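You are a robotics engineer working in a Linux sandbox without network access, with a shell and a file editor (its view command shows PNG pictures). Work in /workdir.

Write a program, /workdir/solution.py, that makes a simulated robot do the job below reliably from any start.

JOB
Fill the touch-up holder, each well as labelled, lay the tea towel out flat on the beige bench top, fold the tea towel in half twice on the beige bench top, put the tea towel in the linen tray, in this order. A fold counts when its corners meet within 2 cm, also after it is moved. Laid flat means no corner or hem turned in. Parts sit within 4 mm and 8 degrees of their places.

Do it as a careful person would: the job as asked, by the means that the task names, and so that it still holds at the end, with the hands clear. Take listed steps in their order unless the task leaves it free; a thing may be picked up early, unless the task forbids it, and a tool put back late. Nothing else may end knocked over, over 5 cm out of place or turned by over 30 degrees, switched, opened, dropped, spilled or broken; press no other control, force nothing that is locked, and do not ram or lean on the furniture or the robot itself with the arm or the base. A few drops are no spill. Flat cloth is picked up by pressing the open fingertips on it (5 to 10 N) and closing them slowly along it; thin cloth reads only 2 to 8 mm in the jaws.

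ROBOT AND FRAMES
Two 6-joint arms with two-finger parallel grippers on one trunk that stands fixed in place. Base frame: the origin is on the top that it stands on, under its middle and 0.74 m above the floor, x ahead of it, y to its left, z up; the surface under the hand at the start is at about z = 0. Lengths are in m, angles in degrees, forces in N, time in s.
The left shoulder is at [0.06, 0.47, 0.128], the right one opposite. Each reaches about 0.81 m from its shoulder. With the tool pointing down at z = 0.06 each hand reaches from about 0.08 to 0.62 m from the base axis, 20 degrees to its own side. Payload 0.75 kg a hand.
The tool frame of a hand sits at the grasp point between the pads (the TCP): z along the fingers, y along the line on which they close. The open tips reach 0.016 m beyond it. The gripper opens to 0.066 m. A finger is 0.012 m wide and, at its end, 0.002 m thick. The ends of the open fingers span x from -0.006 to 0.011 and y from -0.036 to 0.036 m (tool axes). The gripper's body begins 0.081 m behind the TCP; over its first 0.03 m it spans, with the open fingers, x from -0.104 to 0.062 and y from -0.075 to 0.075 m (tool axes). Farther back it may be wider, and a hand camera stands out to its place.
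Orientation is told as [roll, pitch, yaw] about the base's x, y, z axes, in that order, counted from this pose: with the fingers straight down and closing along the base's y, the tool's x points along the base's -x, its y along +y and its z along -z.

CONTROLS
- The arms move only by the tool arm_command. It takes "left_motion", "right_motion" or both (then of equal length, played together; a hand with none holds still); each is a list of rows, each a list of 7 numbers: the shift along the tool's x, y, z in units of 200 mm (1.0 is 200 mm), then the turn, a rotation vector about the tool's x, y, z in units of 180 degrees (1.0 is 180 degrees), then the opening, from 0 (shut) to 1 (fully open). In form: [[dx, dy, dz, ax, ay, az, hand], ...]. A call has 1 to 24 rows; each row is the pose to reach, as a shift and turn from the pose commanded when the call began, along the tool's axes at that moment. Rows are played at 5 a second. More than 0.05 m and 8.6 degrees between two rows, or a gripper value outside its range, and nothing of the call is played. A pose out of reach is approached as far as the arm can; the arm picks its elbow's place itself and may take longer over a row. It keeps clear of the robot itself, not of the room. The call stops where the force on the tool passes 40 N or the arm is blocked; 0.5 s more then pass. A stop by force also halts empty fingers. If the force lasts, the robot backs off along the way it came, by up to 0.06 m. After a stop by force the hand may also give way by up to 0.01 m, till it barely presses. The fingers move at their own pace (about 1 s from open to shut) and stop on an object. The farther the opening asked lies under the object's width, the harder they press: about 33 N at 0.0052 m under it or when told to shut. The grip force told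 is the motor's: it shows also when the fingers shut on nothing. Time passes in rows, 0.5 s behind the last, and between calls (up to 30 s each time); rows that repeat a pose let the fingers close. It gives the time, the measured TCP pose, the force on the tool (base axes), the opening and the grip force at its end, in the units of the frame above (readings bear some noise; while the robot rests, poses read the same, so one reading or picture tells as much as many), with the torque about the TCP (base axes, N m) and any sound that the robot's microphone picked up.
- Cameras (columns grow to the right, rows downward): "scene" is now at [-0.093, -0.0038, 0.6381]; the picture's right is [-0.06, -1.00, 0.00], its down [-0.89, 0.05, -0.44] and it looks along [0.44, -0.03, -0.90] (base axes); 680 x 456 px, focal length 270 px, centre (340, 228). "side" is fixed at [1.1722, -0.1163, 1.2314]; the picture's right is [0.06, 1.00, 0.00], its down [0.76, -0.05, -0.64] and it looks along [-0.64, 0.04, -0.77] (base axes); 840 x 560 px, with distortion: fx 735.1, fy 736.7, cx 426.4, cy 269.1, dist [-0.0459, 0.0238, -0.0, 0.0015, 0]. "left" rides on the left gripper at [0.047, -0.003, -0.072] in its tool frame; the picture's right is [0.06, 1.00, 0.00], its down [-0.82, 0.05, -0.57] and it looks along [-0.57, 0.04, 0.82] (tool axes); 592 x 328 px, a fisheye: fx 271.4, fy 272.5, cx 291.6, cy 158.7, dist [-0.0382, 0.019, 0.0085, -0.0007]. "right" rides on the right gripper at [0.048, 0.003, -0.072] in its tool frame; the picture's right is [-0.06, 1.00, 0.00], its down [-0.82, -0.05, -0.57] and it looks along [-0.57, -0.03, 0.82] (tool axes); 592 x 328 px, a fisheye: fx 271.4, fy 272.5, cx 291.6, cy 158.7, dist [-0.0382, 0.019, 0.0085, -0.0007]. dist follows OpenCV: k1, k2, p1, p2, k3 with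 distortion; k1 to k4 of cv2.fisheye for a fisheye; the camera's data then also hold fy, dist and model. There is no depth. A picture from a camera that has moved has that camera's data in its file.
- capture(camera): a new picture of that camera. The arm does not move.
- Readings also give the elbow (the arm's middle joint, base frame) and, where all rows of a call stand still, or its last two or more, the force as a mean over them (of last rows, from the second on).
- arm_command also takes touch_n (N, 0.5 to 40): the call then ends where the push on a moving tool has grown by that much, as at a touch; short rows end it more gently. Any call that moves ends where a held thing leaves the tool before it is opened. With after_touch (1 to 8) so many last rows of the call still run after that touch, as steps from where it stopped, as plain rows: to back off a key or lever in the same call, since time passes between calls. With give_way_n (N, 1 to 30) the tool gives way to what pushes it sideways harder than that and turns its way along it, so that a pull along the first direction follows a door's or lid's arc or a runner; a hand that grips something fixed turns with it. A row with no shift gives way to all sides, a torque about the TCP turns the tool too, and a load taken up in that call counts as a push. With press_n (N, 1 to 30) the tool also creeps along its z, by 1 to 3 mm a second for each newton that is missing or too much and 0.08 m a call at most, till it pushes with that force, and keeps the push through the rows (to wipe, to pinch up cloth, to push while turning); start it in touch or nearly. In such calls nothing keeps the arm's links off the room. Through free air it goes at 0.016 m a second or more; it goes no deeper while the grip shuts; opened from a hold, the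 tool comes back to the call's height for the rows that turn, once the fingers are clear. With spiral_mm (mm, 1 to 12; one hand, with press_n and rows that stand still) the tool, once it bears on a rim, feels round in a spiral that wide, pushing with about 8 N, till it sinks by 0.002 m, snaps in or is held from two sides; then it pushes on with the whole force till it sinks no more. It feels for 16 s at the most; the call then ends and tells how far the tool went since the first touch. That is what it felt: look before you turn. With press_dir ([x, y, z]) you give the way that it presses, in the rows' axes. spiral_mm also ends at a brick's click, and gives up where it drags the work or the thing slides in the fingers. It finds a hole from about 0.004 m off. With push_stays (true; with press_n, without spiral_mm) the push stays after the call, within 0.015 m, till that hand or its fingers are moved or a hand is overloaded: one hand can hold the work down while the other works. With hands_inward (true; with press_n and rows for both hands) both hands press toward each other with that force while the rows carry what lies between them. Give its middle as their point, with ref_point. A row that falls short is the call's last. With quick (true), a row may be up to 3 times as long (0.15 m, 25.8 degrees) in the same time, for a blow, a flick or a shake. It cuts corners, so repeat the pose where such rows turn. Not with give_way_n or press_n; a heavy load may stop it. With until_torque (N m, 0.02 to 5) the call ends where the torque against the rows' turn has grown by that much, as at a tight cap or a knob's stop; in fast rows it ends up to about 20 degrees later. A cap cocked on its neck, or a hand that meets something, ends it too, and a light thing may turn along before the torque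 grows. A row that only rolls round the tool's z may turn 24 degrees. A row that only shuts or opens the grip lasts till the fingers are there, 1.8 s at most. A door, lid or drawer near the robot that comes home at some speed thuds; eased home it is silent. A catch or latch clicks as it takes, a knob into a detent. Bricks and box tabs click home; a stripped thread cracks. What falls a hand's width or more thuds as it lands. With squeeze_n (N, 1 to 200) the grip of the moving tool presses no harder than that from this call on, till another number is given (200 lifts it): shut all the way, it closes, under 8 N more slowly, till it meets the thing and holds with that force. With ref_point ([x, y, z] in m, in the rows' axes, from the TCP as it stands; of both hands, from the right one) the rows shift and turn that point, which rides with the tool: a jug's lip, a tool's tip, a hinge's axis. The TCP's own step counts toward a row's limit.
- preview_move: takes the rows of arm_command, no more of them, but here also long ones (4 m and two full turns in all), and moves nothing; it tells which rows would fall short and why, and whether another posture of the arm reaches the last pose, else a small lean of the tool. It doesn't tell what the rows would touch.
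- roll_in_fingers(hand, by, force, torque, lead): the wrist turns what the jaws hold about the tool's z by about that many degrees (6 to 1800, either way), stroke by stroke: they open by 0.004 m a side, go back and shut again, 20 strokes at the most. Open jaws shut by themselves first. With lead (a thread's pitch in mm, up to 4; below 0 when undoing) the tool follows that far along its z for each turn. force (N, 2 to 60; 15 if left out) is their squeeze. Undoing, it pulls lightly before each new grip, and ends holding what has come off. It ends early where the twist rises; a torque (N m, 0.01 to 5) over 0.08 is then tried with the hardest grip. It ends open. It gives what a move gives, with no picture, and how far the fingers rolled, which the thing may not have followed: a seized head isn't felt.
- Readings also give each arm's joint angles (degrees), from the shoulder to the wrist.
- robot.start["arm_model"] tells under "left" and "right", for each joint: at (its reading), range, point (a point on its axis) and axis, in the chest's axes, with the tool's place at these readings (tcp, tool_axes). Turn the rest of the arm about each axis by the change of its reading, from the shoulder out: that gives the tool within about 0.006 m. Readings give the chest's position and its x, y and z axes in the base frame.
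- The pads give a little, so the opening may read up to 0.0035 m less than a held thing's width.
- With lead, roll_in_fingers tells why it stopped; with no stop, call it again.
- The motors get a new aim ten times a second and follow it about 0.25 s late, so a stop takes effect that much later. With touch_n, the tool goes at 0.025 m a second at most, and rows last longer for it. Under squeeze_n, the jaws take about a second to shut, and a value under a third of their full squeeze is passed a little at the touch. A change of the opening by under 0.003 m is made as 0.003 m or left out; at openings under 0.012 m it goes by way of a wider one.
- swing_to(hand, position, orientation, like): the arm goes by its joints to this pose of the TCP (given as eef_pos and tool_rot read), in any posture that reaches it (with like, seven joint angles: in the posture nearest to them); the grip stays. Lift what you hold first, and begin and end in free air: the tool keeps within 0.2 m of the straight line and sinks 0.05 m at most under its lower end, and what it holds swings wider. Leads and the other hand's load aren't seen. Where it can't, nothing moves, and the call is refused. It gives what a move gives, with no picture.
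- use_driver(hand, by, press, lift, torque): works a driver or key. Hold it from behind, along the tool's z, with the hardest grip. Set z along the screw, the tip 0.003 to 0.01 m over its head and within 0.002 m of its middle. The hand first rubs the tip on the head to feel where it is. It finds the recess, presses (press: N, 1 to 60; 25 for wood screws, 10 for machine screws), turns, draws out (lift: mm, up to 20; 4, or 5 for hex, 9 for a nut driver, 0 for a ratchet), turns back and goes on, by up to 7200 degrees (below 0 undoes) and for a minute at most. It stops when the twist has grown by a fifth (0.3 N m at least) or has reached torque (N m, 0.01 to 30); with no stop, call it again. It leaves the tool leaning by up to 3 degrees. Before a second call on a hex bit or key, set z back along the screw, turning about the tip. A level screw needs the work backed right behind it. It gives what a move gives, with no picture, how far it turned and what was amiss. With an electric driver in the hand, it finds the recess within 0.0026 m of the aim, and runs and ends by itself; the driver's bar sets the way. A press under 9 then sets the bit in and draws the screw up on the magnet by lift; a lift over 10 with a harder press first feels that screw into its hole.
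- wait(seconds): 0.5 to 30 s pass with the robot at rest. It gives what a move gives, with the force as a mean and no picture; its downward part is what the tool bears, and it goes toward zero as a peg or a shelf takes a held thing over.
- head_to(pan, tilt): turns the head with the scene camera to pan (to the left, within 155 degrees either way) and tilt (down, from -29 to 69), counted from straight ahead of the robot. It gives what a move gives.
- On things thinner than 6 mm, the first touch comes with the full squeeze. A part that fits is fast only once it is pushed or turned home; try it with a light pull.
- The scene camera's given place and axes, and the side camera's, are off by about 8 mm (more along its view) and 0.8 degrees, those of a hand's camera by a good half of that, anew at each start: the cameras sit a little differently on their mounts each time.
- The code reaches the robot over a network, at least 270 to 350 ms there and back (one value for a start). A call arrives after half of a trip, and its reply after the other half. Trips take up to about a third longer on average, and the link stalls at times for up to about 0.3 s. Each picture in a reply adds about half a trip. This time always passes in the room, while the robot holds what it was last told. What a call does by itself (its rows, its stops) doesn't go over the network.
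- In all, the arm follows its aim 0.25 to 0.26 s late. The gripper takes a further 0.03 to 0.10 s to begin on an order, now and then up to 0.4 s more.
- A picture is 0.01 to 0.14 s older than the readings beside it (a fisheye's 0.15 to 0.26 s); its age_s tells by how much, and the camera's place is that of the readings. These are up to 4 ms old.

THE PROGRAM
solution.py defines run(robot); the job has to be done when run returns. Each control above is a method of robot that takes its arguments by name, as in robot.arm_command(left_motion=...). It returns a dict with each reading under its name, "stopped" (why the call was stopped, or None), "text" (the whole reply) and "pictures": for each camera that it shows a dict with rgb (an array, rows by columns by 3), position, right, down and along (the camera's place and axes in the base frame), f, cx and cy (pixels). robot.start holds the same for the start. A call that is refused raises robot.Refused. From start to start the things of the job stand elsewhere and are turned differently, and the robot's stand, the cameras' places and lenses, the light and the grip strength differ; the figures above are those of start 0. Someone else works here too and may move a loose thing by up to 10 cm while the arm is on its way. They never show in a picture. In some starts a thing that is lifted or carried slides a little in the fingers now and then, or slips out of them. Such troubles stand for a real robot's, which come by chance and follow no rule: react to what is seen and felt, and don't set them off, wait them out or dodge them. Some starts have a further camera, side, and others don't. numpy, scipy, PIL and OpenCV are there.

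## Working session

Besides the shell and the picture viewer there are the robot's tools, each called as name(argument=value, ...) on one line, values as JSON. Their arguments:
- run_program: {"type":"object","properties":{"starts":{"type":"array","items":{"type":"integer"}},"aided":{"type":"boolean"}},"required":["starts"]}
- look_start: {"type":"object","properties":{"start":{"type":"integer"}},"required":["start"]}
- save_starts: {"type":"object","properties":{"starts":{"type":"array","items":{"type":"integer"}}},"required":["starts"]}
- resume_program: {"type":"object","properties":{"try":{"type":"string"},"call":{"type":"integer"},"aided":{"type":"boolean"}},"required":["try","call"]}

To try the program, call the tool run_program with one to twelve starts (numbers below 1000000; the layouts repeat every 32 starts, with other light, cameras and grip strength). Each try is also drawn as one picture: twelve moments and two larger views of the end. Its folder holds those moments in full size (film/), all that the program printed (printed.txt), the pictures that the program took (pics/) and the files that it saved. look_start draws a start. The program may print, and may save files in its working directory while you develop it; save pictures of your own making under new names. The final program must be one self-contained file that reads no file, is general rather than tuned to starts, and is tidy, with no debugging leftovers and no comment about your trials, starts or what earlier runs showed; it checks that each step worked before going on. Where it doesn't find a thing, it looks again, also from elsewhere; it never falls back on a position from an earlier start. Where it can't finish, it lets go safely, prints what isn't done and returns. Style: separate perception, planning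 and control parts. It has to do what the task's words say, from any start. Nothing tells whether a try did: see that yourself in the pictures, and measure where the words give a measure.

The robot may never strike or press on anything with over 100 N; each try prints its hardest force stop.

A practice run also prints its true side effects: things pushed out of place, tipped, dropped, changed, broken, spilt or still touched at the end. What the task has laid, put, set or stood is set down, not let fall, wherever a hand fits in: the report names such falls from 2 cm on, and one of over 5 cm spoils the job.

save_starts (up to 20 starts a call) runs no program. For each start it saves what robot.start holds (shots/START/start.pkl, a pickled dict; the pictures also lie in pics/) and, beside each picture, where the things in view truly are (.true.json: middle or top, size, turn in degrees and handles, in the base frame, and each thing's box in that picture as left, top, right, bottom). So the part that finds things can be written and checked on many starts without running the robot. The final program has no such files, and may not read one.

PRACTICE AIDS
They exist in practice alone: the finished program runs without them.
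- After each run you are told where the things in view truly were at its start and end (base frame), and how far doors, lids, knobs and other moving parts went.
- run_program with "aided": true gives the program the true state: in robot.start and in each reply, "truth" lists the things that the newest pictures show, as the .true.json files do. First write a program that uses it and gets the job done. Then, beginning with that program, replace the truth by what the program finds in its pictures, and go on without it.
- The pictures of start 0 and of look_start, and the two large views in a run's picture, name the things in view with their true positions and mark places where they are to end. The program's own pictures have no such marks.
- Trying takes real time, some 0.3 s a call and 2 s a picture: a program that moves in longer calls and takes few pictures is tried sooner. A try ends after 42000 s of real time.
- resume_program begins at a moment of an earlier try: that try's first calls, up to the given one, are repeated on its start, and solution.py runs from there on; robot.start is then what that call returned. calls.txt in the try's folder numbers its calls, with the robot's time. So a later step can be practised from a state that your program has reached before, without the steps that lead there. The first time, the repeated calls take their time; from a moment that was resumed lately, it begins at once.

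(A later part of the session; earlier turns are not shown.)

```bash
cd /workdir; cat src/51_fill.py
```

```text
# ======================================================================================
# The job: filling the holder
# ======================================================================================

class Stock:
    """What is known of where the holder and the containers are."""

    def __init__(self, arms, holder, bench):
        self.arms, self.holder, self.bench = arms, holder, bench
        self.loose, self.seated, self.astray = {}, set(), set()

    def missing(self):
        return [kind for kind in KINDS if kind not in self.seated and kind not in self.loose]

    def seat(self, kind):
        return seat_in(self.holder, kind)

    def obstacles(self, without=None):
        containers = {**self.loose, **{kind: self.seat(kind) for kind in self.seated}}
        containers.pop(without, None)
        return Obstacles(self.arms, self.holder, containers)

    def on_holder(self, points):
        return (np.abs((points[..., :2] - self.holder.p[:2]) @ self.holder.R[:2, :2]) < HOLDER_HALF).all(axis=-1)

    def near_free_well(self, points):
        wells = np.array([self.seat(kind).p[:2] for kind in KINDS if kind not in self.seated])
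        return length(points[..., None, :2] - wells).min(axis=-1) < 0.02

    def in_own_well(self, kind):
        return length(self.loose[kind].p - self.seat(kind).p) < 0.006

    def on_bench(self, points):
        xy = points[..., :2]
        off_robot = (length(xy) > 0.06) & (length(xy - self.arms[0].shoulder[:2]) > 0.10)
        return ~self.on_holder(xy) & off_robot & ((xy < self.bench) & (xy > [-0.09, -0.26])).all(axis=-1)

    def hide_seated(self, view):
        block(view, [part for kind in self.seated for part in container_parts(kind, self.seat(kind))])

    def find(self, view, centre=np.zeros(2), reach=1.0):
        """The containers that a view shows within reach of a place; those gone astray may lie anywhere."""
        def within(area):
            return lambda points: area(points) & (length(points[..., :2] - centre[:2]) < reach)

        self.hide_seated(view)
        candidates = []
        for kind in set(KINDS) - self.seated:
            candidates += container_candidates(view, kind, within(self.on_bench), 0.0, kind in self.astray)
            if kind in self.astray:
                candidates += container_candidates(view, kind, within(self.on_holder), HOLDER_TOP, True)
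                candidates += container_candidates(view, kind, within(self.near_free_well), WELL_FLOOR, False)
        return best_candidates(candidates)

    def survey(self, view):
        """Starts afresh from a picture of the head camera."""
        seen = holder_in_overview(view, self.seated) or self.holder
        if length(seen.p - self.holder.p) > 0.003 or length(turn_between(seen.R, self.holder.R)) > 0.04:
            self.holder = seen
        found = self.find(view)
        for kind, (pose, score) in found.items(): log('survey', kind.name, pose.p, '%.2f' % score, 'stands' if stands(pose) else np.degrees(heading(pose.R[:, 2])))  # dev
        self.loose = {kind: pose for kind, (pose, score) in found.items() if score > 0.35}

    def update_near(self, view, point):
        """Notes the containers that a hand camera shows near a point; returns their kinds."""
        noted = set()
        for kind, (pose, score) in self.find(view, point, 0.14).items():
            as_known = kind in self.loose and length(middle_of(kind, pose) - middle_of(kind, self.loose[kind])) < 0.015
            vacant = all(length(pose.p - other.p) > 0.025 for other in self.loose.values())
            if as_known or (vacant and score > 0.45):
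                fit = refine_resting(view, kind, pose)
                log('  near', kind.name, fit.pose.p, '%.2f %.2f' % (score, fit.share), as_known, 'stands' if stands(pose) else np.degrees(heading(fit.pose.R[:, 2])))  # dev
                if fit.share > (0.4 if as_known else 0.55):
                    self.loose[kind] = right_way_round(view, kind, fit.pose)
                    noted.add(kind)
        return noted

    def track_holder(self, view):
        """Corrects the holder's pose from a hand camera's picture; false if it is not about where it was."""
        self.hide_seated(view)
        camera = camera_against_holder(view, self.holder, [0.002, 0.002, 0.0007, 0.003, 0.003, 0.008],
                                       (5, 3, 2, 1.5), share=0.55)
        show_edges('holder', view)  # dev
        if camera is not None:
            R = view.pose.R @ camera.R.T
            self.holder = Pose(view.pose.p - R @ camera.p, R)
        return camera is not None


class Filling:
    """Puts the containers into their wells with the left hand."""

    SEARCH_SPOTS = np.array([(0.25, 0.45), (0.45, 0.52), (0.25, 0.28), (0.06, 0.26), (0.10, 0.10), (0.30, 0.08)])
    TRIES = 4
    ROUNDS = 3

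    def __init__(self, rig, holder, bench):
        self.rig, self.arm, self.kinematics = rig, rig.left, rig.left.kinematics
        self.stock = Stock([arm.kinematics for arm in rig.arms], holder, bench)
        self.kind = self.held = None

    def run(self):
        for _ in range(self.ROUNDS):
            self.seat_all_found()
            if len(self.stock.seated) == len(KINDS):
                return park(self.rig, self.arm)
        raise Trouble("a container was not found or could not be set in its well")

    def seat_all_found(self):
        failures = dict.fromkeys(KINDS, 0)
        self.look_round()
        while any(failures[kind] < self.TRIES for kind in self.stock.loose):
            kind = self.next_kind(failures)
            try:
                self.handle(kind)
            except Trouble as trouble:
                log('TROUBLE', trouble, DEV.get('truth', {}).get(kind.name))  # dev
                failures[kind] += 1
                self.stock.astray.add(kind)
                self.empty_hand()
                self.look_round()

    def undone(self):
        return [f"setting the {kind.name} in its well" for kind in KINDS if kind not in self.stock.seated] + TOWEL_STEPS

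    def withdraw(self):
        """Sets down what the hand holds and takes it to the side."""
        with contextlib.suppress(Trouble):
            self.empty_hand()
            park(self.rig, self.arm)

    def handle(self, kind):
        """Takes a container to its well or, if it lies, to where it can stand."""
        self.look_at(kind)
        if self.stock.in_own_well(kind):
            del self.stock.loose[kind]
            return self.check_seated(kind)
        standing = stands(self.stock.loose[kind])
        self.take(kind)
        if standing:
            setting = self.carry_to_well()
            self.insert(setting.pose.R)
            self.let_go(setting.gap)
            self.check_seated(kind)
        else:
            self.set_aside()
            raise Trouble(f"the {kind.name} has to be taken anew")

    # Finding and choosing

    def look_round(self):
        """Surveys the bench with the head camera, and with the hand's camera while containers are missing."""
        park(self.rig, self.arm)
        view = self.rig.overview()
        dump('survey', dict(view=view_state(view), holder=tuple(self.stock.holder), bench=self.stock.bench, truth=DEV.get('truth')))  # dev
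        self.stock.survey(view)
        self.stock.astray.update(self.stock.missing())
        for spot in at(self.SEARCH_SPOTS, 0.0):
            if self.stock.missing():
                for pose in calibration_poses(self.kinematics, spot, 1):
                    self.cross_to(pose, gap=FULL_GAP)
                    self.stock.update_near(self.rig.look(self.arm), spot)

    def plan(self, kind):
        obstacles, container = self.stock.obstacles(without=kind), self.stock.loose[kind]
        if stands(container):
            return plan_grasp(self.kinematics, obstacles, kind, container, self.stock.seat(kind))
        return plan_righting(self.kinematics, obstacles, kind, container)

    def next_kind(self, failures):
        """A container that has fallen onto the holder, or else the lowest that the hand has room to take."""
        rooms, loose = {}, self.stock.loose
        for kind in sorted(loose, key=lambda kind: (failures[kind] // 2, loose[kind].p[2] < HOLDER_TOP, kind.height)):
            if failures[kind] < self.TRIES:
                grasp = self.plan(kind)
                room = grasp.clearance if grasp else -1.0
                if room > (0.007 if loose[kind].p[2] < HOLDER_TOP else -0.003):
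                    return kind
                rooms[kind] = room - 0.005 * failures[kind]
        return max(rooms, key=rooms.get)

    # Taking and leaving a container

    def cross_to(self, goal, **options):
        load = container_parts(self.kind, self.held) if self.kind else []
        points = np.vstack([hand_skin(round(max(self.arm.gap, options.get("gap", 0.0)), 3))] + load)
        route = plan_crossing(self.kinematics, self.stock.obstacles(), points, self.arm.pose, goal)
        if self.rig.move(self.arm, *route, rest=1, **options):
            raise Trouble("the arm was stopped on its way")
        self.rig.regain_command(self.arm)

    def look_at(self, kind):
        """Looks at the container from above, and again while it is not where it was thought to be."""
        for _ in range(3):
            grasp, before = self.plan(kind), self.stock.loose[kind]
            if grasp and stands(before):
                poses = [raised(grasp.pose, 0.16)]
            else:
                poses = calibration_poses(self.kinematics, middle_of(kind, before), 1)
            if not poses:
                raise Trouble(f"the {kind.name} is out of reach")
            self.cross_to(poses[0], gap=FULL_GAP)
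            if kind not in self.stock.update_near(self.rig.look(self.arm), before.p):
                break
            if length(self.stock.loose[kind].p - before.p) < 0.015:
                return
        raise Trouble(f"the {kind.name} is not where it was")

    def take(self, kind):
        rig, arm, known = self.rig, self.arm, self.stock.loose[kind]
        grasp = self.plan(kind)
        if grasp is None or grasp.clearance < -0.005:
            raise Trouble(f"there is no room to take the {kind.name}")
        log('TAKE', kind.name, grasp.pose.p, 'clearance %.3f' % grasp.clearance, np.degrees(turn_between(FINGERS_DOWN, grasp.pose.R)).round())  # dev
        top = np.vstack(container_parts(kind, known))[:, 2].max()
        over = raised(grasp.pose, top + TIP_LENGTH + 0.014)
        if length(turn_between(arm.aim.R, over.R)) > 0.5:
            self.cross_to(raised(over, 0.16))
        rig.move(arm, raised(over, max(arm.aim.p[2], over.p[2] + 0.025)), gap=grasp.gap)
        rig.move(arm, over, speed=0.1)
        view = rig.look(arm)
        container, score = search_near(view, coloured_like(view, kind), kind, known, 0.005, 0.001)
        container, share, _ = refine_resting(view, kind, container)
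        log('  over', (container.p - known.p) * 1000, '%.2f %.2f' % (score, share)); show_edges('over', view)  # dev
        if score < 0.25:
            raise Trouble(f"the {kind.name} is not where it was")
        goal = compose(container, relative(known, grasp.pose))
        rig.home_in(arm, raised(goal, over.p[2] - 0.008), speed=0.06)
        if not rig.home_in(arm, goal, touch_n=9) and arm.pose.p[2] > goal.p[2] + 0.003:
            rig.home_in(arm, goal, touch_n=9)
        log('  at grasp', (arm.pose.p - goal.p) * 1000)  # dev
        if arm.pose.p[2] > goal.p[2] + 0.008:
            raise Trouble(f"the fingers met something on the way to the {kind.name}")
        rig.grip([arm], 0.0, squeeze_n=200)
        held = relative(arm.pose, container)
        self.check_grip(kind)
        self.kind, self.held = kind, Pose(held.p * [1, 0, 1], held.R)
        del self.stock.loose[kind]
        rig.shift(arm, 0.045 * UP, speed=0.12, rest=1)
        self.look_in_hand()

    def check_grip(self, kind):
        if not -0.005 < self.arm.gap - 2 * kind.radius < 0.003:
            self.kind = None
            raise Trouble(f"the {kind.name} is not in the fingers")

    def look_in_hand(self):
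        """Notes how the container now sits in the fingers; returns the picture."""
        view = self.rig.look(self.arm)
        self.check_grip(self.kind)
        self.held = find_held(view, self.kind, self.arm.pose, self.held) or self.held
        block(view, container_parts(self.kind, compose(self.arm.pose, self.held)))
        return view

    def let_go(self, gap):
        self.rig.grip([self.arm], gap)
        self.kind = None
        self.rig.shift(self.arm, 0.085 * UP, speed=0.1, rest=1)

    def set_aside(self):
        """Leaves the held container on a free part of the bench."""
        setting = plan_setting_aside(self.kinematics, self.stock.obstacles(), self.kind, self.held)
        if setting is None:
            raise Trouble(f"there is no place for the {self.kind.name}")
        goal = setting.pose
        self.cross_to(raised(goal, goal.p[2] + 0.07))
        self.rig.move(self.arm, raised(goal, goal.p[2] + 0.03), speed=0.1)
        self.rig.home_in(self.arm, raised(goal, goal.p[2] - 0.015), touch_n=4)
        self.let_go(setting.gap)

    def empty_hand(self):
        if self.kind is not None and self.arm.gap > 0.01:
            self.set_aside()
        elif self.arm.told_gap == 0:
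            self.let_go(min(self.arm.gap + 0.012, FULL_GAP))
        self.kind = None

    # Setting a container into its well

    def carry_to_well(self):
        """Brings the container over its well; returns the plan for setting it."""
        stock, kind = self.stock, self.kind
        for _ in range(3):
            setting = plan_setting(self.kinematics, stock.obstacles(), kind, self.held, stock.seat(kind).p)
            if setting is None:
                raise Trouble(f"the well of the {kind.name} is out of reach")
            self.cross_to(raised(setting.pose, setting.pose.p[2] + 0.07))
            if stock.track_holder(self.look_in_hand()):
                return setting
            park(self.rig, self.arm)
            stock.survey(self.rig.overview())
            stock.loose.pop(kind, None)
        raise Trouble("the holder is not where it was")

    def hover(self, R, height, shift=0.0):
        """The tool pose that holds the container over its well, its bottom at a height over the holder."""
        return tool_for(self.held, placed(self.stock.holder, at(WELLS[self.kind], HOLDER_TOP + height)) + shift, R)

    def offset(self):
        """Where the container's bottom is from the middle of its well's mouth."""
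        return compose(self.arm.pose, self.held).p - placed(self.stock.holder, at(WELLS[self.kind], HOLDER_TOP))

    def line_up(self, R):
        """Brings the bottom to just over the well, always by the same approach so that the joints trail alike."""
        aside = 0.006 * at(left_of(direction(self.kinematics.azimuth(self.arm.pose.p))), 0.0)
        shift, height = np.zeros(3), 0.012
        for attempt in range(5):
            self.rig.move(self.arm, self.hover(R, 0.05, shift + aside), self.hover(R, 0.025, shift),
                          self.hover(R, height, shift), speed=0.08, rest=1)
            if attempt == 0 and not self.stock.track_holder(self.look_in_hand()):
                raise Trouble("the holder is not where it was")
            offset = self.offset()
            log('  line', (offset * 1000).round(1))  # dev
            if length(offset[:2]) < 0.0008 + 0.0002 * attempt:
                break
            shift, height = shift - 0.7 / (1 + 0.4 * attempt) * (offset - height * UP), 0.007

    def insert(self, R):
        rig, arm = self.rig, self.arm
        depth = HOLDER_TOP - WELL_FLOOR
        for attempt in range(4):
            self.line_up(R)
            rig.shift(arm, -(self.offset()[2] + depth + 0.006) * UP, touch_n=7)
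            log('  down', (self.offset() * 1000).round(1), arm.force)  # dev
            if attempt and self.offset()[2] > -0.0015:
                rig.grip([arm], 0.0, rows=2, press_n=6, spiral_mm=2, press_dir=arm.down)
                log('  spiral', (self.offset() * 1000).round(1), arm.force)  # dev
            for _ in range(2):
                if 0.005 - depth < self.offset()[2] < -0.0015:
                    rig.home_in(arm, self.hover(R, -depth - 0.006), touch_n=12)
                    log('  on down', (self.offset() * 1000).round(1), arm.force)  # dev
            self.check_grip(self.kind)
            if self.offset()[2] < 0.009 - depth:
                return
            rig.shift(arm, 0.06 * UP, speed=0.08)
            rig.regain_command(arm)
        raise Trouble(f"the {self.kind.name} does not go into its well")

    def check_seated(self, kind):
        """Looks whether the container fits the floor of its well better than the holder's top."""
        view, seat = self.rig.look(self.arm), self.stock.seat(kind)
        fit = coloured_like(view, kind)
        inside, on_top = (search_near(view, fit, kind, raised(seat, z), 0.004, 0.001)[1] for z in (seat.p[2], HOLDER_TOP))
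        log('  seated %.2f %.2f' % (inside, on_top))  # dev
        if inside < max(0.25, 0.8 * on_top):
            raise Trouble(f"the {kind.name} is not in its well")
        self.stock.seated.add(kind)
```

```bash
cd /workdir; cat src/22_see_containers.py src/30_plan.py
```

```text
# ======================================================================================
# Perception: the containers; a container's pose is that of the middle of its bottom
# ======================================================================================

BAND = 1
Fit = namedtuple("Fit", "pose share support")


def profile(kind):
    """Radius and height of the circles between a container's sections; section BAND is its white band."""
    radius, height = kind.radius, kind.height
    cap = 0.58 * radius if kind.bottle else radius - 0.0002
    return [(radius - 0.0005, 0.0), (radius, height - 0.048), (radius, height - 0.025),
            (radius - 0.0003, height - 0.024), (cap, height - 0.016), (cap, height - 0.0017)]


def container_parts(kind, pose):
    rings = [placed(pose, ring(radius, z, 24)) for radius, z in profile(kind)]
    return [np.vstack(pair) for pair in zip(rings, rings[1:])]


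def middle_of(kind, pose):
    return placed(pose, 0.5 * kind.height * UP)


def stands(pose):
    return pose.R[2, 2] > 0.9


def lying_pose(kind, middle, toward):
    """A container on its side, its cap pointing along the heading toward."""
    R = about_z(toward) @ about_y(np.pi / 2)
    return Pose(middle - 0.5 * kind.height * R[:, 2], R)


def is_white(kind):
    return min(kind.colour) > 160


def coloured_like(view, kind):
    """An image of how well each pixel fits the container's colour; the towel's blue is more cyan."""
    blue, violet = blue_tint(view.colour)
    return likeness(view.colour, kind.colour, kind.hue_tolerance, *kind.light) * ((blue < 0.06) | (violet > 0.51))


def section_map(view, kind, pose):
    """For each pixel, which of the container's sections would show there; -1 beside it."""
    parts = container_parts(kind, pose)
    eye = relative(pose, view.pose).p[2]
    heights = np.array([z for _, z in profile(kind)])
    sections = np.full(view.blocked.shape, -1)
    for i in np.argsort(-np.maximum(heights[:-1] - eye, eye - heights[1:])):
        sections[view.outline_of(parts[i]) > 0] = i
    return sections


def edge_pixels(view, points, onward):
    """Pixel positions of edge points, and the normals to the left of the edges' way."""
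    uv = view.project(points)
    return uv, left_of(unit(view.project(onward) - uv))


def container_edges(view, kind, pose, with_band=False):
    """Points, in its own frame, round the container's coloured area, and for each a point further on."""
    eye = relative(pose, view.pose).p
    circles = profile(kind)
    points, onward = [], []
    for radius, z in circles[:3] + circles[3:4] * kind.bottle + circles[-1:]:
        points.append(ring(radius, z, 40))
        onward.append(points[-1] @ about_z(0.02))
    for (r0, z0), (r1, z1) in zip(circles, circles[1:]):
        if abs(r0 - r1) < 0.001 < z1 - z0 and length(eye[:2]) > 1.2 * r0:
            for side in (-1, 1):
                out = direction(heading(eye) + side * np.arccos(r0 / length(eye[:2])))
                z = np.arange(z0 + 0.002, z1 - 0.001, 0.003)
                points.append(at(np.tile(min(r0, r1) * out, (len(z), 1)), z))
                onward.append(points[-1] + 0.0005 * UP)
    points, onward = np.vstack(points), np.vstack(onward)
    uv, normals = edge_pixels(view, placed(pose, points), placed(pose, onward))
    sections = section_map(view, kind, pose)
    band = (sections == BAND) & (not is_white(kind))

    def drop_in(area):
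        area = area.astype(np.float32)
        return view.sample(area, uv - 1.5 * normals) - view.sample(area, uv + 1.5 * normals)

    drop = drop_in((sections >= 0) & ~band)
    if with_band:
        drop = np.where((points[:, 2] >= circles[BAND][1]) & (np.abs(drop) <= 0.7), drop_in(band), drop)
    keep = np.abs(drop) > 0.7
    return points[keep], (points + np.sign(drop)[:, None] * (onward - points))[keep]


def outline_scores(view, fit, kind, pose, turns, shifts, pivot):
    """How well the colour image fit bears out the container at each turn about a pivot and each shift."""
    points, onward = container_edges(view, kind, pose)
    if len(points) < 12:
        return np.zeros((len(turns), len(shifts)))
    reach = max(1.6, 0.002 * view.focal[0] / length(middle_of(kind, pose) - view.pose.p))
    smooth = cv2.GaussianBlur(fit, (0, 0), 0.3 * reach)
    scores = []
    for vector in turns:
        turned = pivoted(pose, pivot, np.append(np.zeros(3), vector))
        _, normals = edge_pixels(view, placed(turned, points), placed(turned, onward))
        uv = view.project(placed(turned, points) + shifts[:, None])
        inside, outside = uv - reach * normals, uv + reach * normals
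        seen = view.sees(inside)
        contrast = view.sample(smooth, inside) * (1.25 - view.sample(smooth, outside)) / 1.25
        scores.append((contrast * seen).sum(axis=1) / (0.7 * seen.sum(axis=1) + 0.3 * len(points)))
    return np.array(scores)


def search_near(view, fit, kind, pose, reach, step):
    """The best place for the container within reach along the bench, and its score."""
    shifts = at(Chart.around((0, 0), reach, step).places.reshape(-1, 2), 0.0)
    scores = outline_scores(view, fit, kind, pose, np.zeros((1, 3)), shifts, pose.p)[0]
    return Pose(pose.p + shifts[scores.argmax()], pose.R), scores.max()


def fit_container(view, kind, pose, axes, pivot, spread):
    """The pose that lines the container's outline up with the picture, the share of it that fits and its extent.

    spread says how far the pose may be off: three shifts along the given axes, three turns about them.
    """
    points, onward = container_edges(view, kind, pose, with_band=True)
    if len(points) < 12:
        return Fit(pose, 0.0, 0)

    def moved(x):
        return pivoted(pose, pivot, np.append(axes @ x[:3], axes @ x[3:]))

    def edges(x):
        return edge_pixels(view, placed(moved(x), points), placed(moved(x), onward))

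    x, fits = fit_edges(view, np.sqrt(view.colour), edges, spread, (2.5, 1.5, 1.0, 1.0), 0.25)
    DEV['edges'] = (edges(x)[0], fits)  # dev
    uv = edges(x)[0]
    spacing = 0.003 * view.focal[0] / length(middle_of(kind, pose) - view.pose.p)
    crowding = np.maximum(1 - length(uv[fits, None] - uv[fits]) / spacing, 0).sum(axis=1)
    return Fit(moved(x), fits.sum() / max(view.sees(uv).sum(), 0.4 * len(points)), (1 / crowding).sum())


def colour_seeds(view, fit, kind, free):
    """Pixels in the middle of the best patches of the container's colour over free parts of the bench."""
    rows, cols = np.mgrid[:fit.shape[0]:2, :fit.shape[1]:2]
    uv = np.stack([cols, rows], -1)
    spots = view.on_level(uv, 0.6 * kind.height)
    if not free(spots).any():
        return []
    size = kind.radius * view.focal[0] / np.median(length(spots - view.pose.p)[free(spots)], axis=None)
    fit = fit * (view.blocked == 0)
    patch = (cv2.GaussianBlur(fit, (0, 0), 0.6 * size) - cv2.GaussianBlur(fit, (0, 0), 2.0 * size))[rows, cols]
    patch *= free(spots)
    peaks = (patch == ndimage.maximum_filter(patch, int(size) + 1)) & (patch > 0.1)
    return uv[peaks][np.argsort(-patch[peaks])[:6]]


def container_candidates(view, kind, free, level, fallen):
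    """Scores and poses for the container at each patch of its colour: standing, and lying if it may have fallen."""
    fit = coloured_like(view, kind)
    for seed in colour_seeds(view, fit, kind, free):
        guesses = [(flat_pose(view.on_level(seed, level + z), z=level), 0.018)
                   for z in np.arange(kind.height - 0.008, 0.0, -0.03)]
        if fallen:
            guesses += [(lying_pose(kind, view.on_level(seed, level + kind.radius), toward), 0.5 * kind.height)
                        for toward in np.radians(np.arange(0, 360, 12))]
        rough = [search_near(view, fit, kind, guess, reach, 0.003) for guess, reach in guesses]
        for pose, _ in sorted(rough, key=lambda found: -found[1])[:4]:
            pose, score = search_near(view, fit, kind, pose, 0.004, 0.001)
            if free(middle_of(kind, pose)):
                yield score * (1.0 if stands(pose) else 0.85), kind, pose


def best_candidates(candidates):
    """The pose and the score of each kind; no two get the same place, and a white one may be another's band."""
    found = {}
    for score, kind, pose in sorted(candidates, key=lambda each: -each[0] * (0.7 if is_white(each[1]) else 1.0)):
        taken = any(length((middle_of(kind, pose) - middle_of(other, there))[:2]) < 0.8 * (kind.radius + other.radius)
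                    for other, (there, _) in found.items())
        if score > 0.3 and kind not in found and not taken:
            found[kind] = (pose, score)
    return found


def refine_resting(view, kind, pose):
    """A finer fit of a container that stands or lies at about this pose."""
    spin = 1e-6 if stands(pose) else 0.1
    fit = fit_container(view, kind, pose, np.eye(3), middle_of(kind, pose), [0.003, 0.003, 0.001, 0.003, 0.003, spin])
    R = about_z(turn_between(pose.R, fit.pose.R)[2]) @ pose.R
    return fit._replace(pose=Pose(at(fit.pose.p, pose.p[2]), R))


def ribbing(view, kind, pose):
    """How ribbed a lying container looks where its cap should be."""
    round_it = heading(relative(pose, view.pose).p) + np.radians(np.arange(-50, 51))
    points = np.array([at(kind.radius * direction(round_it), kind.height - z) for z in np.arange(0.004, 0.012, 0.001)])
    light = view.sample(view.colour, view.project(placed(pose, points))).mean(axis=(0, 2))
    return np.median(np.abs(ndimage.gaussian_filter1d(light, 3.0, order=2)))


def right_way_round(view, kind, pose):
    """The pose of a container; one that lies and is as white as its band is told end from end by its cap."""
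    if stands(pose) or not is_white(kind):
        return pose
    reverse = lying_pose(kind, middle_of(kind, pose), heading(-pose.R[:, 2]))
    log('  ribs', ribbing(view, kind, pose), ribbing(view, kind, reverse))  # dev
    return max(pose, reverse, key=lambda each: ribbing(view, kind, each))


def find_held(view, kind, tool, held):
    """The container's pose in the tool frame, starting from where it last was; None if it does not show.

    It is expected to have stayed or to have slid downward; a turn in the fingers needs clear evidence.
    """
    def fitted(pose):
        return fit_container(view, kind, pose, tool.R, tool.p, [0.002, 0.001, 0.003, 0.008, 0.015, 1e-6])

    def worth(fit):
        moved = relative(expected, fit.pose)
        return fit.support * fit.share ** 0.5 / (1 + 3 * np.arccos(min(moved.R[2, 2], 1.0)) + 15 * length(moved.p))

    dump('held', dict(view=view_state(view), kind=kind.name, tool=tuple(tool), held=tuple(held), gap=DEV['rig'].left.gap, truth=DEV['truth'].get(kind.name))) if DEV['robot'] else 0  # dev
    expected = compose(tool, held)
    nudges = box((0.0, -0.0015, 0.0015), (0.0, -0.0015, 0.0015), (0.0,)) @ tool.R.T
    fits = [fitted(Pose(expected.p + nudge, expected.R)) for nudge in nudges]
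    aside = tool.R[:, 1] * (relative(tool, max(fits, key=worth).pose).p[1] - held.p[1])
    fits += [fitted(Pose(expected.p + aside - slide * UP, expected.R)) for slide in np.arange(-0.009, 0.028, 0.003)]
    turns = np.radians(np.arange(-30, 31, 4))[:, None] * tool.R[:, 1]
    shifts = aside + box(np.arange(-0.008, 0.0081, 0.001), [0.0], np.arange(-0.012, 0.0301, 0.002)) @ tool.R.T
    scores = outline_scores(view, coloured_like(view, kind), kind, expected, turns, shifts, tool.p)
    fits += [fitted(pivoted(expected, tool.p, np.append(shifts[row.argmax()], vector)))
             for row, vector in zip(scores, turns)]
    best = max(fits, key=worth)
    log('  held', kind.name, '%.2f %.0f' % best[1:], (relative(tool, best.pose).p * 1000).round(1), 'moved', (relative(expected, best.pose).p * 1000).round(1), np.degrees(turn_between(held.R, relative(tool, best.pose).R)).round(1))  # dev
    return relative(tool, best.pose) if best.share > 0.5 else None


def seat_in(holder, kind):
    return compose(holder, flat_pose(WELLS[kind], z=WELL_FLOOR))


def holder_in_overview(view, seated=()):
    """The holder's pose in a picture of the head camera, or None; seated are the kinds that stand in it."""
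    holder, score = search_holder(view, (0.3, 0.15), 0.35, np.radians(np.arange(0, 360, 4)), 0.006)
    log('holder search', holder.p, np.degrees(heading(holder.R[:, 0])), score)  # dev
    view = copy.copy(view)
    view.blocked = view.blocked.copy()
    block(view, [part for kind in seated for part in container_parts(kind, seat_in(holder, kind))], margin=1)
    camera = camera_against_holder(view, holder, [0.008] * 3 + [0.01, 0.01, 0.05], (3, 2, 1.5, 1), share=0.6)
    return None if camera is None else holder_seen_from(view, camera)


# ======================================================================================
# Planning: where to look from, and how to take and set the containers
# ======================================================================================

SAFE_HEIGHT = 0.17
CAMERA_PLACE = np.array([0.0475, 0.0, -0.072])
CLEAR_SIGHT = unit([-0.35, 0.0, 0.94])


def parking_pose(kinematics):
    return Pose(np.array([0.31, kinematics.shoulder[1] * 1.03, 0.25]), pointing_down(0.0))


def looking_at(point, R, distance):
    """The tool pose from which the hand camera sees a point ahead of the fingertips."""
    return Pose(point - R @ (CAMERA_PLACE + distance * CLEAR_SIGHT), R)


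def calibration_poses(kinematics, point, count):
    """Tool poses in varied postures from which a point is seen from above, as near as the arm can get."""
    def good(pose):
        sight = unit(placed(pose, CAMERA_PLACE) - point)
        return pose.p[2] > SAFE_HEIGHT and sight[2] > 0.56 and kinematics.margin(pose) > 0.05

    toward = kinematics.azimuth(point)
    poses = []
    for yaw, lean, aside in np.radians([(0, 0, 0), (60, 0, 0), (25, 25, 70), (0, -22, 0), (-25, 25, -70), (-60, 0, 0),
                                        (0, 33, 0), (-50, 38, 0), (-85, 48, 0), (-20, 35, -20), (20, 35, 15),
                                        (50, 38, 0), (85, 48, 0), (0, 28, 0)]):
        R = pointing_down(toward + yaw, lean, toward + aside)
        poses += itertools.islice(filter(good, (looking_at(point, R, far) for far in np.arange(0.24, 0.55, 0.01))), 1)
    return poses[:count]


def arc(kinematics, start, goal, pieces=6, roll_delay=1.0):
    """Poses from start to goal along which the joints and the height change evenly; the roll may lag or lead."""
    first, last = kinematics.inverse(start), kinematics.inverse(goal)
    powers = np.array([1, 1, 1, 1, 1, roll_delay])
    return [raised(kinematics.forward(first + t ** powers * (last - first)), start.p[2] + t * (goal.p[2] - start.p[2]))
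            for t in np.linspace(0, 1, pieces + 1)[1:-1]] + [goal]


def raised(pose, z):
    return Pose(at(pose.p, z), pose.R)


def skin(corners, spacing=0.008):
    """Points on the faces of a box-like solid with these eight corners."""
    grid = corners.reshape(2, 2, 2, 3)
    shares = [np.linspace(0, 1, int(length(np.diff(grid, axis=axis)).max() / spacing) + 2) for axis in range(3)]
    mesh = box(*shares)
    mesh = mesh[((mesh == 0) | (mesh == 1)).any(axis=1)]
    u, v, w = (np.stack([1 - share, share], axis=1) for share in mesh.T)
    return np.einsum("ni,nj,nk,ijkd->nd", u, v, w, grid)


@functools.lru_cache(maxsize=64)
def hand_skin(gap):
    return np.vstack([skin(part, 0.007) for part in finger_parts(gap)] + [skin(part, 0.014) for part in hand_parts()])


class Obstacles:
    """Upright columns and the holder, which a hand has to keep clear of."""

    def __init__(self, arms, holder, containers):
        self.holder = holder
        columns = [(0.0, 0.0, POST_RADIUS, 1.0), (0.0, 0.0, 0.06, 0.06)]
        for kinematics in arms:
            columns += [(*kinematics.shoulder[:2], *size) for size in ((FOOT_RADIUS, 0.09), (0.06, 0.18))]
        for kind, pose in containers.items():
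            if stands(pose):
                columns += [(*pose.p[:2], radius, pose.p[2] + z + 0.002) for radius, z in profile(kind)[3::2]]
            else:
                along = placed(pose, np.linspace(0.1, 0.9, 5)[:, None] * kind.height * UP)
                columns += [(x, y, kind.radius + 0.003, z + kind.radius) for x, y, z in along]
        self.columns = np.array(columns)

    def clearance(self, points):
        """The least distance of the points from any obstacle; below zero where they are inside one."""
        def distance(aside, above):
            return np.hypot(np.maximum(aside, 0), np.maximum(above, 0)) + np.minimum(np.maximum(aside, above), 0)

        columns = self.columns[length(self.columns[:, :2] - points[:, :2].mean(axis=0)) < 0.32]
        gaps = distance(length(points[:, None, :2] - columns[:, :2]) - columns[:, 2], points[:, 2:] - columns[:, 3])
        local = (points - self.holder.p) @ self.holder.R
        from_holder = distance((np.abs(local[:, :2]) - HOLDER_HALF).max(axis=1), local[:, 2] - HOLDER_TOP + 0.008)
        return min(gaps.min(initial=1.0), from_holder.min())


Grasp = namedtuple("Grasp", "pose gap clearance cost")
PAD_MIDDLE = np.array([0.003, 0.0, 0.0])
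ENOUGH_CLEARANCE = 0.012
YAWS = np.radians(np.arange(-160, 161, 10))


def grip_height(kind):
    """As low as the well allows for a short container, and on the body for a bottle."""
    return max(0.047, kind.height - (0.042 if kind.bottle else 0.020))


def best_hand_pose(kinematics, obstacles, options, gap):
    """Of poses with their costs, the reachable one that leaves the hand the most room for its cost."""
    points = hand_skin(gap)
    best = None
    for pose, cost in sorted(options, key=lambda option: option[1]):
        if best and cost >= best.cost:
            break
        if min(kinematics.margin(pose), kinematics.margin(raised(pose, SAFE_HEIGHT + 0.015))) > 0.03:
            clearance = min(obstacles.clearance(placed(pose, points)), 4 * placed(pose, points)[:, 2].min())
            cost += max(ENOUGH_CLEARANCE - clearance, 0.0) + 3 * max(-clearance, 0.0)
            if best is None or cost < best.cost:
                best = Grasp(pose, gap, clearance, cost)
    return best


def tool_for(held, bottom, R):
    """The tool pose near orientation R that holds the container upright with its bottom at a point."""
    axis = R @ held.R[:, 2]
    upright = turn(unit(np.cross(axis, UP)) * np.arccos(np.clip(axis[2], -1, 1))) @ R
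    return Pose(bottom - upright @ held.p, upright)


def plan_setting(kinematics, obstacles, kind, held, bottom):
    """How to stand a held container at a point and let go of it."""
    azimuth = kinematics.azimuth(bottom)
    options = [(tool_for(held, bottom, pointing_down(azimuth + yaw)), 0.002 * abs(yaw)) for yaw in YAWS]
    return best_hand_pose(kinematics, obstacles, options, 2 * kind.radius + 0.009)


def plan_grasp(kinematics, obstacles, kind, container, seat):
    """How to take a standing container from above, with a lean that also suits its seat."""
    point = placed(container, grip_height(kind) * UP)
    azimuth = kinematics.azimuth(point)
    options = []
    for lean in np.radians([0, 10, -10, 20, -20]):
        poses = [Pose(point - R @ PAD_MIDDLE, R) for R in (pointing_down(azimuth + yaw, lean) for yaw in YAWS)]
        setting = plan_setting(kinematics, obstacles, kind, relative(poses[0], container), seat.p)
        if setting is not None:
            cost = 0.012 * abs(lean) + setting.cost
            options += [(pose, cost + 0.001 * abs(yaw)) for pose, yaw in zip(poses, YAWS)]
    return best_hand_pose(kinematics, obstacles, options, min(FULL_GAP, 2 * kind.radius + 0.016))


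def free_spot(kinematics, obstacles):
    """A place on the bench, handy for the arm, with room round it."""
    spots = Chart((0.22, 0.14), (0.34, 0.46), 0.02).places.reshape(-1, 2)
    room = [min(obstacles.clearance(at([spot], 0.01)), 0.09) for spot in spots]
    return at(spots[np.argmax(room - 0.1 * np.abs(length(spots - kinematics.shoulder[:2]) - 0.3))], 0.0)


def plan_righting(kinematics, obstacles, kind, container):
    """How to take a lying container: leaning, so that it can be stood up, or else from straight above."""
    toward_bottom, spot = heading(-container.R[:, 2]), free_spot(kinematics, obstacles)
    gap = min(FULL_GAP, 2 * kind.radius + 0.013)

    def grasp_at(height, lean, flip):
        point, R = placed(container, height * UP), pointing_down(toward_bottom + flip, lean, toward_bottom)
        pose = Pose(point - R @ PAD_MIDDLE, R)
        lowest = placed(pose, hand_skin(gap))[:, 2].min() - (point[2] - kind.radius)
        return moved(pose, max(0.004 - lowest, 0.0) * UP)

    options = [(grasp_at(share * kind.height, 0.0, flip), 0.015 + 0.01 * abs(share - 0.5))
               for share, flip in box(np.arange(0.2, 0.75, 0.1), (0.0, np.pi))]
    for lean, flip in box(np.radians([30, 40, 50]), (0.0, np.pi)):
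        pose = grasp_at(min(grip_height(kind), kind.height - 0.016), lean, flip)
        setting = plan_setting(kinematics, obstacles, kind, relative(pose, container), spot)
        if setting is not None and setting.clearance > 0.008 and pose.p[2] < container.p[2] + 0.01:
            options.append((pose, setting.cost))
    return best_hand_pose(kinematics, obstacles, options, gap)


def plan_setting_aside(kinematics, obstacles, kind, held):
    """How to leave a held container on the bench: standing, or else lying crosswise to the arm."""
    spot = free_spot(kinematics, obstacles)
    if abs(held.R[2, 2]) > 0.3:
        return plan_setting(kinematics, obstacles, kind, held, spot)
    lying = lying_pose(kind, at(spot, kind.radius), kinematics.azimuth(spot) + np.pi / 2)
    tool = compose(lying, relative(held, flat_pose((0.0, 0.0))))
    rolls = (turn(lying.R[:, 2] * angle) for angle in np.radians(np.arange(0, 360, 5)))
    tool = min((Pose(lying.p + R @ (tool.p - lying.p), R @ tool.R) for R in rolls), key=lambda pose: pose.R[2, 2])
    return best_hand_pose(kinematics, obstacles, [(tool, 0.0)], 2 * kind.radius + 0.012)


def plan_crossing(kinematics, obstacles, points, start, goal):
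    """A route up from start and across to above goal, as low as the points of the hand and its load allow."""
    def route_at(z, roll_delay):
        top = raised(start, max(z, start.p[2]))
        return [top] + arc(kinematics, top, raised(goal, z), 24, roll_delay)

    def room(route):
        return min(0.04, *(obstacles.clearance(placed(pose, points)) for pose in route))

    highest = max(0.225, goal.p[2])
    roll_delay = max((1.0, 4.0, 0.25), key=lambda delay: room(route_at(highest, delay)))
    best = room(route_at(highest, roll_delay))
    routes = (route_at(z, roll_delay) for z in np.append(np.arange(goal.p[2], highest, 0.01), highest))
    return next(route for route in routes if room(route) > best - 0.002)[::2]
```

```bash
cd /workdir; for s in 63 77 80 72; do echo "=== $s"; grep -n -E "DROPPED|TROUBLE|not done|Not done" runs/099_start$s/log.txt | cut -c1-220 | head -20; tail -3 runs/099_start$s/printed.txt | cut -c1-300; done
```

```text
=== 63
117:[123 210] DROPPED primer pot [0.2471 0.3173 0.1381]
118:[123 210] TROUBLE dropped {'name': 'primer pot', 'centre': [0.159, 0.348, 0.016], 'size': [0.032, 0.032, 0.06], 'yaw': -96.0, 'tilt': 90, 'foot_top_z': [-0.005, 0.037]}
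128:[131 229] TROUBLE the primer pot is not where it was {'name': 'primer pot', 'centre': [0.159, 0.348, 0.016], 'size': [0.032, 0.032, 0.06], 'yaw': -96.0, 'tilt': 90, 'foot_top_z': [-0.005, 0.037]}
141:[138 246] TROUBLE the cavity paint pot is not where it was {'name': 'cavity paint pot', 'centre': [0.162, 0.3, 0.03], 'size': [0.036, 0.036, 0.06], 'yaw': 32.0, 'tilt': 0, 'foot_top_z': [0.0, 0.06]}
200:[212 377] DROPPED swab tube [0.4136 0.2463 0.1522]
201:[212 377] TROUBLE dropped {'name': 'swab tube', 'centre': [0.223, 0.245, 0.014], 'size': [0.027, 0.027, 0.085], 'yaw': -5.0, 'tilt': 90, 'foot_top_z': [-0.003, 0.031]}
213:[232 422] TROUBLE the swab tube has to be taken anew {'name': 'swab tube', 'centre': [0.228, 0.218, 0.043], 'size': [0.027, 0.027, 0.085], 'yaw': -77.0, 'tilt': 0, 'foot_top_z': [0.0, 0.085]}
249:[279 507] TROUBLE the primer pot is not where it was {'name': 'primer pot', 'centre': [0.159, 0.348, 0.016], 'size': [0.032, 0.032, 0.06], 'yaw': -96.0, 'tilt': 90, 'foot_top_z': [-0.005, 0.037]}
254:[283 517] TROUBLE there is no room to take the primer pot {'name': 'primer pot', 'centre': [0.159, 0.348, 0.016], 'size': [0.032, 0.032, 0.06], 'yaw': -96.0, 'tilt': 90, 'foot_top_z': [-0.005, 0.037]}
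262:[289 530] TROUBLE there is no room to take the primer pot {'name': 'primer pot', 'centre': [0.159, 0.348, 0.016], 'size': [0.032, 0.032, 0.06], 'yaw': -96.0, 'tilt': 90, 'foot_top_z': [-0.005, 0.037]}
267:[293 539] TROUBLE there is no room to take the primer pot {'name': 'primer pot', 'centre': [0.159, 0.348, 0.016], 'size': [0.032, 0.032, 0.06], 'yaw': -96.0, 'tilt': 90, 'foot_top_z': [-0.005, 0.037]}
272:[297 549] TROUBLE there is no room to take the primer pot {'name': 'primer pot', 'centre': [0.159, 0.348, 0.016], 'size': [0.032, 0.032, 0.06], 'yaw': -96.0, 'tilt': 90, 'foot_top_z': [-0.005, 0.037]}
277:[301 558] TROUBLE there is no room to take the primer pot {'name': 'primer pot', 'centre': [0.159, 0.348, 0.016], 'size': [0.032, 0.032, 0.06], 'yaw': -96.0, 'tilt': 90, 'foot_top_z': [-0.005, 0.037]}
285:[307 572] TROUBLE there is no room to take the primer pot {'name': 'primer pot', 'centre': [0.159, 0.348, 0.016], 'size': [0.032, 0.032, 0.06], 'yaw': -96.0, 'tilt': 90, 'foot_top_z': [-0.005, 0.037]}
290:[311 582] TROUBLE there is no room to take the primer pot {'name': 'primer pot', 'centre': [0.159, 0.348, 0.016], 'size': [0.032, 0.032, 0.06], 'yaw': -96.0, 'tilt': 90, 'foot_top_z': [-0.005, 0.037]}
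295:[315 591] TROUBLE there is no room to take the primer pot {'name': 'primer pot', 'centre': [0.159, 0.348, 0.016], 'size': [0.032, 0.032, 0.06], 'yaw': -96.0, 'tilt': 90, 'foot_top_z': [-0.005, 0.037]}
300:[319 600] TROUBLE there is no room to take the primer pot {'name': 'primer pot', 'centre': [0.159, 0.348, 0.016], 'size': [0.032, 0.032, 0.06], 'yaw': -96.0, 'tilt': 90, 'foot_top_z': [-0.005, 0.037]}
Stopped, as a container was not found or could not be set in its well. Not done: setting the primer pot in its well, laying the towel flat and folding it, folding the towel again, putting the towel in the tray.
=== 77
86:[79 130] DROPPED grease pot [0.2204 0.1877 0.1847]
87:[79 130] TROUBLE dropped {'name': 'grease pot', 'centre': [0.131, 0.211, 0.013], 'size': [0.025, 0.025, 0.055], 'yaw': 100.0, 'tilt': 90, 'foot_top_z': [-0.005, 0.03]}
110:[101 176] TROUBLE the grease pot has to be taken anew {'name': 'grease pot', 'centre': [0.277, 0.26, 0.028], 'size': [0.025, 0.025, 0.055], 'yaw': -20.0, 'tilt': 0, 'foot_top_z': [0.0, 0.055]}
144:[139 239] DROPPED primer pot [0.3086 0.4228 0.1574]
145:[139 239] TROUBLE dropped {'name': 'primer pot', 'centre': [0.197, 0.456, 0.016], 'size': [0.032, 0.032, 0.06], 'yaw': -88.0, 'tilt': 90, 'foot_top_z': [-0.006, 0.038]}
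156:[145 252] TROUBLE the primer pot is not where it was {'name': 'primer pot', 'centre': [0.197, 0.456, 0.016], 'size': [0.032, 0.032, 0.06], 'yaw': -88.0, 'tilt': 90, 'foot_top_z': [-0.006, 0.038]}
270:[283 493] TROUBLE the fingers met something on the way to the primer pot {'name': 'primer pot', 'centre': [0.197, 0.456, 0.016], 'size': [0.032, 0.032, 0.06], 'yaw': -88.0, 'tilt': 90, 'foot_top_z': [-0.006, 0.038]}
283:[297 514] TROUBLE the fingers met something on the way to the primer pot {'name': 'primer pot', 'centre': [0.197, 0.456, 0.016], 'size': [0.032, 0.032, 0.06], 'yaw': -88.0, 'tilt': 90, 'foot_top_z': [-0.006, 0.038]}
298:[311 536] TROUBLE the fingers met something on the way to the primer pot {'name': 'primer pot', 'centre': [0.197, 0.456, 0.016], 'size': [0.032, 0.032, 0.06], 'yaw': -88.0, 'tilt': 90, 'foot_top_z': [-0.006, 0.038]}
310:[323 555] TROUBLE the fingers met something on the way to the primer pot {'name': 'primer pot', 'centre': [0.197, 0.456, 0.016], 'size': [0.032, 0.032, 0.06], 'yaw': -88.0, 'tilt': 90, 'foot_top_z': [-0.006, 0.038]}
322:[335 574] TROUBLE the fingers met something on the way to the primer pot {'name': 'primer pot', 'centre': [0.197, 0.456, 0.016], 'size': [0.032, 0.032, 0.06], 'yaw': -88.0, 'tilt': 90, 'foot_top_z': [-0.006, 0.038]}
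327:[340 582] TROUBLE the primer pot is not where it was {'name': 'primer pot', 'centre': [0.197, 0.456, 0.016], 'size': [0.032, 0.032, 0.06], 'yaw': -88.0, 'tilt': 90, 'foot_top_z': [-0.006, 0.038]}
335:[346 594] TROUBLE the primer pot is not where it was {'name': 'primer pot', 'centre': [0.197, 0.456, 0.016], 'size': [0.032, 0.032, 0.06], 'yaw': -88.0, 'tilt': 90, 'foot_top_z': [-0.006, 0.038]}
347:[357 613] TROUBLE the fingers met something on the way to the primer pot {'name': 'primer pot', 'centre': [0.197, 0.456, 0.016], 'size': [0.032, 0.032, 0.06], 'yaw': -88.0, 'tilt': 90, 'foot_top_z': [-0.006, 0.038]}
359:[371 635] TROUBLE the fingers met something on the way to the primer pot {'name': 'primer pot', 'centre': [0.197, 0.456, 0.016], 'size': [0.032, 0.032, 0.06], 'yaw': -88.0, 'tilt': 90, 'foot_top_z': [-0.006, 0.038]}
363:[376 643] TROUBLE the primer pot is not where it was {'name': 'primer pot', 'centre': [0.197, 0.456, 0.016], 'size': [0.032, 0.032, 0.06], 'yaw': -88.0, 'tilt': 90, 'foot_top_z': [-0.006, 0.038]}
Stopped, as a container was not found or could not be set in its well. Not done: setting the primer pot in its well, laying the towel flat and folding it, folding the towel again, putting the towel in the tray.
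=== 80
133:[143 224] DROPPED cavity paint pot [0.2461 0.313  0.1672]
134:[143 224] TROUBLE dropped {'name': 'cavity paint pot', 'centre': [0.137, 0.334, 0.018], 'size': [0.036, 0.036, 0.06], 'yaw': 85.0, 'tilt': 90, 'foot_top_z': [-0.003, 0.039]}
164:[182 290] DROPPED brush tube [0.2844 0.0348 0.1869]
165:[182 290] TROUBLE dropped {'name': 'brush tube', 'centre': [0.224, 0.098, 0.012], 'size': [0.023, 0.023, 0.085], 'yaw': -18.0, 'tilt': 90, 'foot_top_z': [-0.004, 0.028]}
180:[202 335] TROUBLE the brush tube has to be taken anew {'name': 'brush tube', 'centre': [0.211, 0.223, 0.043], 'size': [0.023, 0.023, 0.085], 'yaw': -137.0, 'tilt': 0, 'foot_top_z': [0.0, 0.085]}
233:[270 449] TROUBLE there is no room to take the cavity paint pot {'name': 'cavity paint pot', 'centre': [0.137, 0.334, 0.018], 'size': [0.036, 0.036, 0.06], 'yaw': 85.0, 'tilt': 90, 'foot_top_z': [-0.003, 0.039]}
239:[274 458] TROUBLE there is no room to take the cavity paint pot {'name': 'cavity paint pot', 'centre': [0.137, 0.334, 0.018], 'size': [0.036, 0.036, 0.06], 'yaw': 85.0, 'tilt': 90, 'foot_top_z': [-0.003, 0.039]}
245:[278 467] TROUBLE there is no room to take the cavity paint pot {'name': 'cavity paint pot', 'centre': [0.137, 0.334, 0.018], 'size': [0.036, 0.036, 0.06], 'yaw': 85.0, 'tilt': 90, 'foot_top_z': [-0.003, 0.039]}
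254:[284 479] TROUBLE there is no room to take the cavity paint pot {'name': 'cavity paint pot', 'centre': [0.137, 0.334, 0.018], 'size': [0.036, 0.036, 0.06], 'yaw': 85.0, 'tilt': 90, 'foot_top_z': [-0.003, 0.039]}
260:[288 488] TROUBLE there is no room to take the cavity paint pot {'name': 'cavity paint pot', 'centre': [0.137, 0.334, 0.018], 'size': [0.036, 0.036, 0.06], 'yaw': 85.0, 'tilt': 90, 'foot_top_z': [-0.003, 0.039]}
266:[292 497] TROUBLE there is no room to take the cavity paint pot {'name': 'cavity paint pot', 'centre': [0.137, 0.334, 0.018], 'size': [0.036, 0.036, 0.06], 'yaw': 85.0, 'tilt': 90, 'foot_top_z': [-0.003, 0.039]}
272:[296 506] TROUBLE there is no room to take the cavity paint pot {'name': 'cavity paint pot', 'centre': [0.137, 0.334, 0.018], 'size': [0.036, 0.036, 0.06], 'yaw': 85.0, 'tilt': 90, 'foot_top_z': [-0.003, 0.039]}
281:[302 518] TROUBLE there is no room to take the cavity paint pot {'name': 'cavity paint pot', 'centre': [0.137, 0.334, 0.018], 'size': [0.036, 0.036, 0.06], 'yaw': 85.0, 'tilt': 90, 'foot_top_z': [-0.003, 0.039]}
287:[306 527] TROUBLE there is no room to take the cavity paint pot {'name': 'cavity paint pot', 'centre': [0.137, 0.334, 0.018], 'size': [0.036, 0.036, 0.06], 'yaw': 85.0, 'tilt': 90, 'foot_top_z': [-0.003, 0.039]}
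293:[310 536] TROUBLE there is no room to take the cavity paint pot {'name': 'cavity paint pot', 'centre': [0.137, 0.334, 0.018], 'size': [0.036, 0.036, 0.06], 'yaw': 85.0, 'tilt': 90, 'foot_top_z': [-0.003, 0.039]}
299:[314 544] TROUBLE there is no room to take the cavity paint pot {'name': 'cavity paint pot', 'centre': [0.137, 0.334, 0.018], 'size': [0.036, 0.036, 0.06], 'yaw': 85.0, 'tilt': 90, 'foot_top_z': [-0.003, 0.039]}
Stopped, as a container was not found or could not be set in its well. Not done: setting the cavity paint pot in its well, laying the towel flat and folding it, folding the towel again, putting the towel in the tray.
=== 72
171:[190 299] DROPPED brush tube [0.3279 0.2091 0.1838]
172:[190 299] TROUBLE dropped {'name': 'brush tube', 'centre': [0.31, 0.241, 0.012], 'size': [0.023, 0.023, 0.085], 'yaw': 6.0, 'tilt': 90, 'foot_top_z': [-0.005, 0.028]}
198:[228 361] DROPPED cleaner bottle [0.2952 0.261  0.1937]
199:[228 361] TROUBLE dropped {'name': 'cleaner bottle', 'centre': [0.191, 0.304, 0.02], 'size': [0.04, 0.04, 0.105], 'yaw': -101.0, 'tilt': 90, 'foot_top_z': [-0.008, 0.048]}
211:[248 400] TROUBLE the cleaner bottle has to be taken anew {'name': 'cleaner bottle', 'centre': [0.34, 0.42, 0.02], 'size': [0.04, 0.04, 0.105], 'yaw': 169.0, 'tilt': 90, 'foot_top_z': [-0.008, 0.047]}
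222:[262 427] TROUBLE the cleaner bottle is not in the fingers {'name': 'cleaner bottle', 'centre': [0.337, 0.422, 0.02], 'size': [0.04, 0.04, 0.105], 'yaw': 167.0, 'tilt': 90, 'foot_top_z': [-0.008, 0.047]}
234:[283 470] TROUBLE the cleaner bottle has to be taken anew {'name': 'cleaner bottle', 'centre': [0.341, 0.418, 0.053], 'size': [0.04, 0.04, 0.105], 'yaw': -44.0, 'tilt': 0, 'foot_top_z': [0.0, 0.105]}
240:[288 479] TROUBLE there is no room to take the brush tube {'name': 'brush tube', 'centre': [0.31, 0.241, 0.012], 'size': [0.023, 0.023, 0.085], 'yaw': 6.0, 'tilt': 90, 'foot_top_z': [-0.005, 0.028]}
246:[292 488] TROUBLE there is no room to take the brush tube {'name': 'brush tube', 'centre': [0.31, 0.241, 0.012], 'size': [0.023, 0.023, 0.085], 'yaw': 6.0, 'tilt': 90, 'foot_top_z': [-0.005, 0.028]}
252:[296 497] TROUBLE there is no room to take the brush tube {'name': 'brush tube', 'centre': [0.31, 0.241, 0.012], 'size': [0.023, 0.023, 0.085], 'yaw': 6.0, 'tilt': 90, 'foot_top_z': [-0.005, 0.028]}
277:[323 546] TROUBLE there is no room to take the brush tube {'name': 'brush tube', 'centre': [0.31, 0.241, 0.012], 'size': [0.023, 0.023, 0.085], 'yaw': 6.0, 'tilt': 90, 'foot_top_z': [-0.005, 0.028]}
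282:[327 554] TROUBLE there is no room to take the brush tube {'name': 'brush tube', 'centre': [0.31, 0.241, 0.012], 'size': [0.023, 0.023, 0.085], 'yaw': 6.0, 'tilt': 90, 'foot_top_z': [-0.005, 0.028]}
287:[331 562] TROUBLE there is no room to take the brush tube {'name': 'brush tube', 'centre': [0.31, 0.241, 0.012], 'size': [0.023, 0.023, 0.085], 'yaw': 6.0, 'tilt': 90, 'foot_top_z': [-0.005, 0.028]}
292:[335 571] TROUBLE there is no room to take the brush tube {'name': 'brush tube', 'centre': [0.31, 0.241, 0.012], 'size': [0.023, 0.023, 0.085], 'yaw': 6.0, 'tilt': 90, 'foot_top_z': [-0.005, 0.028]}
300:[341 582] TROUBLE there is no room to take the brush tube {'name': 'brush tube', 'centre': [0.31, 0.241, 0.012], 'size': [0.023, 0.023, 0.085], 'yaw': 6.0, 'tilt': 90, 'foot_top_z': [-0.005, 0.028]}
305:[345 590] TROUBLE there is no room to take the brush tube {'name': 'brush tube', 'centre': [0.31, 0.241, 0.012], 'size': [0.023, 0.023, 0.085], 'yaw': 6.0, 'tilt': 90, 'foot_top_z': [-0.005, 0.028]}
310:[349 598] TROUBLE there is no room to take the brush tube {'name': 'brush tube', 'centre': [0.31, 0.241, 0.012], 'size': [0.023, 0.023, 0.085], 'yaw': 6.0, 'tilt': 90, 'foot_top_z': [-0.005, 0.028]}
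315:[353 606] TROUBLE there is no room to take the brush tube {'name': 'brush tube', 'centre': [0.31, 0.241, 0.012], 'size': [0.023, 0.023, 0.085], 'yaw': 6.0, 'tilt': 90, 'foot_top_z': [-0.005, 0.028]}
Stopped, as a container was not found or could not be set in its well. Not done: setting the brush tube in its well, laying the towel flat and folding it, folding the towel again, putting the towel in the tray.
```

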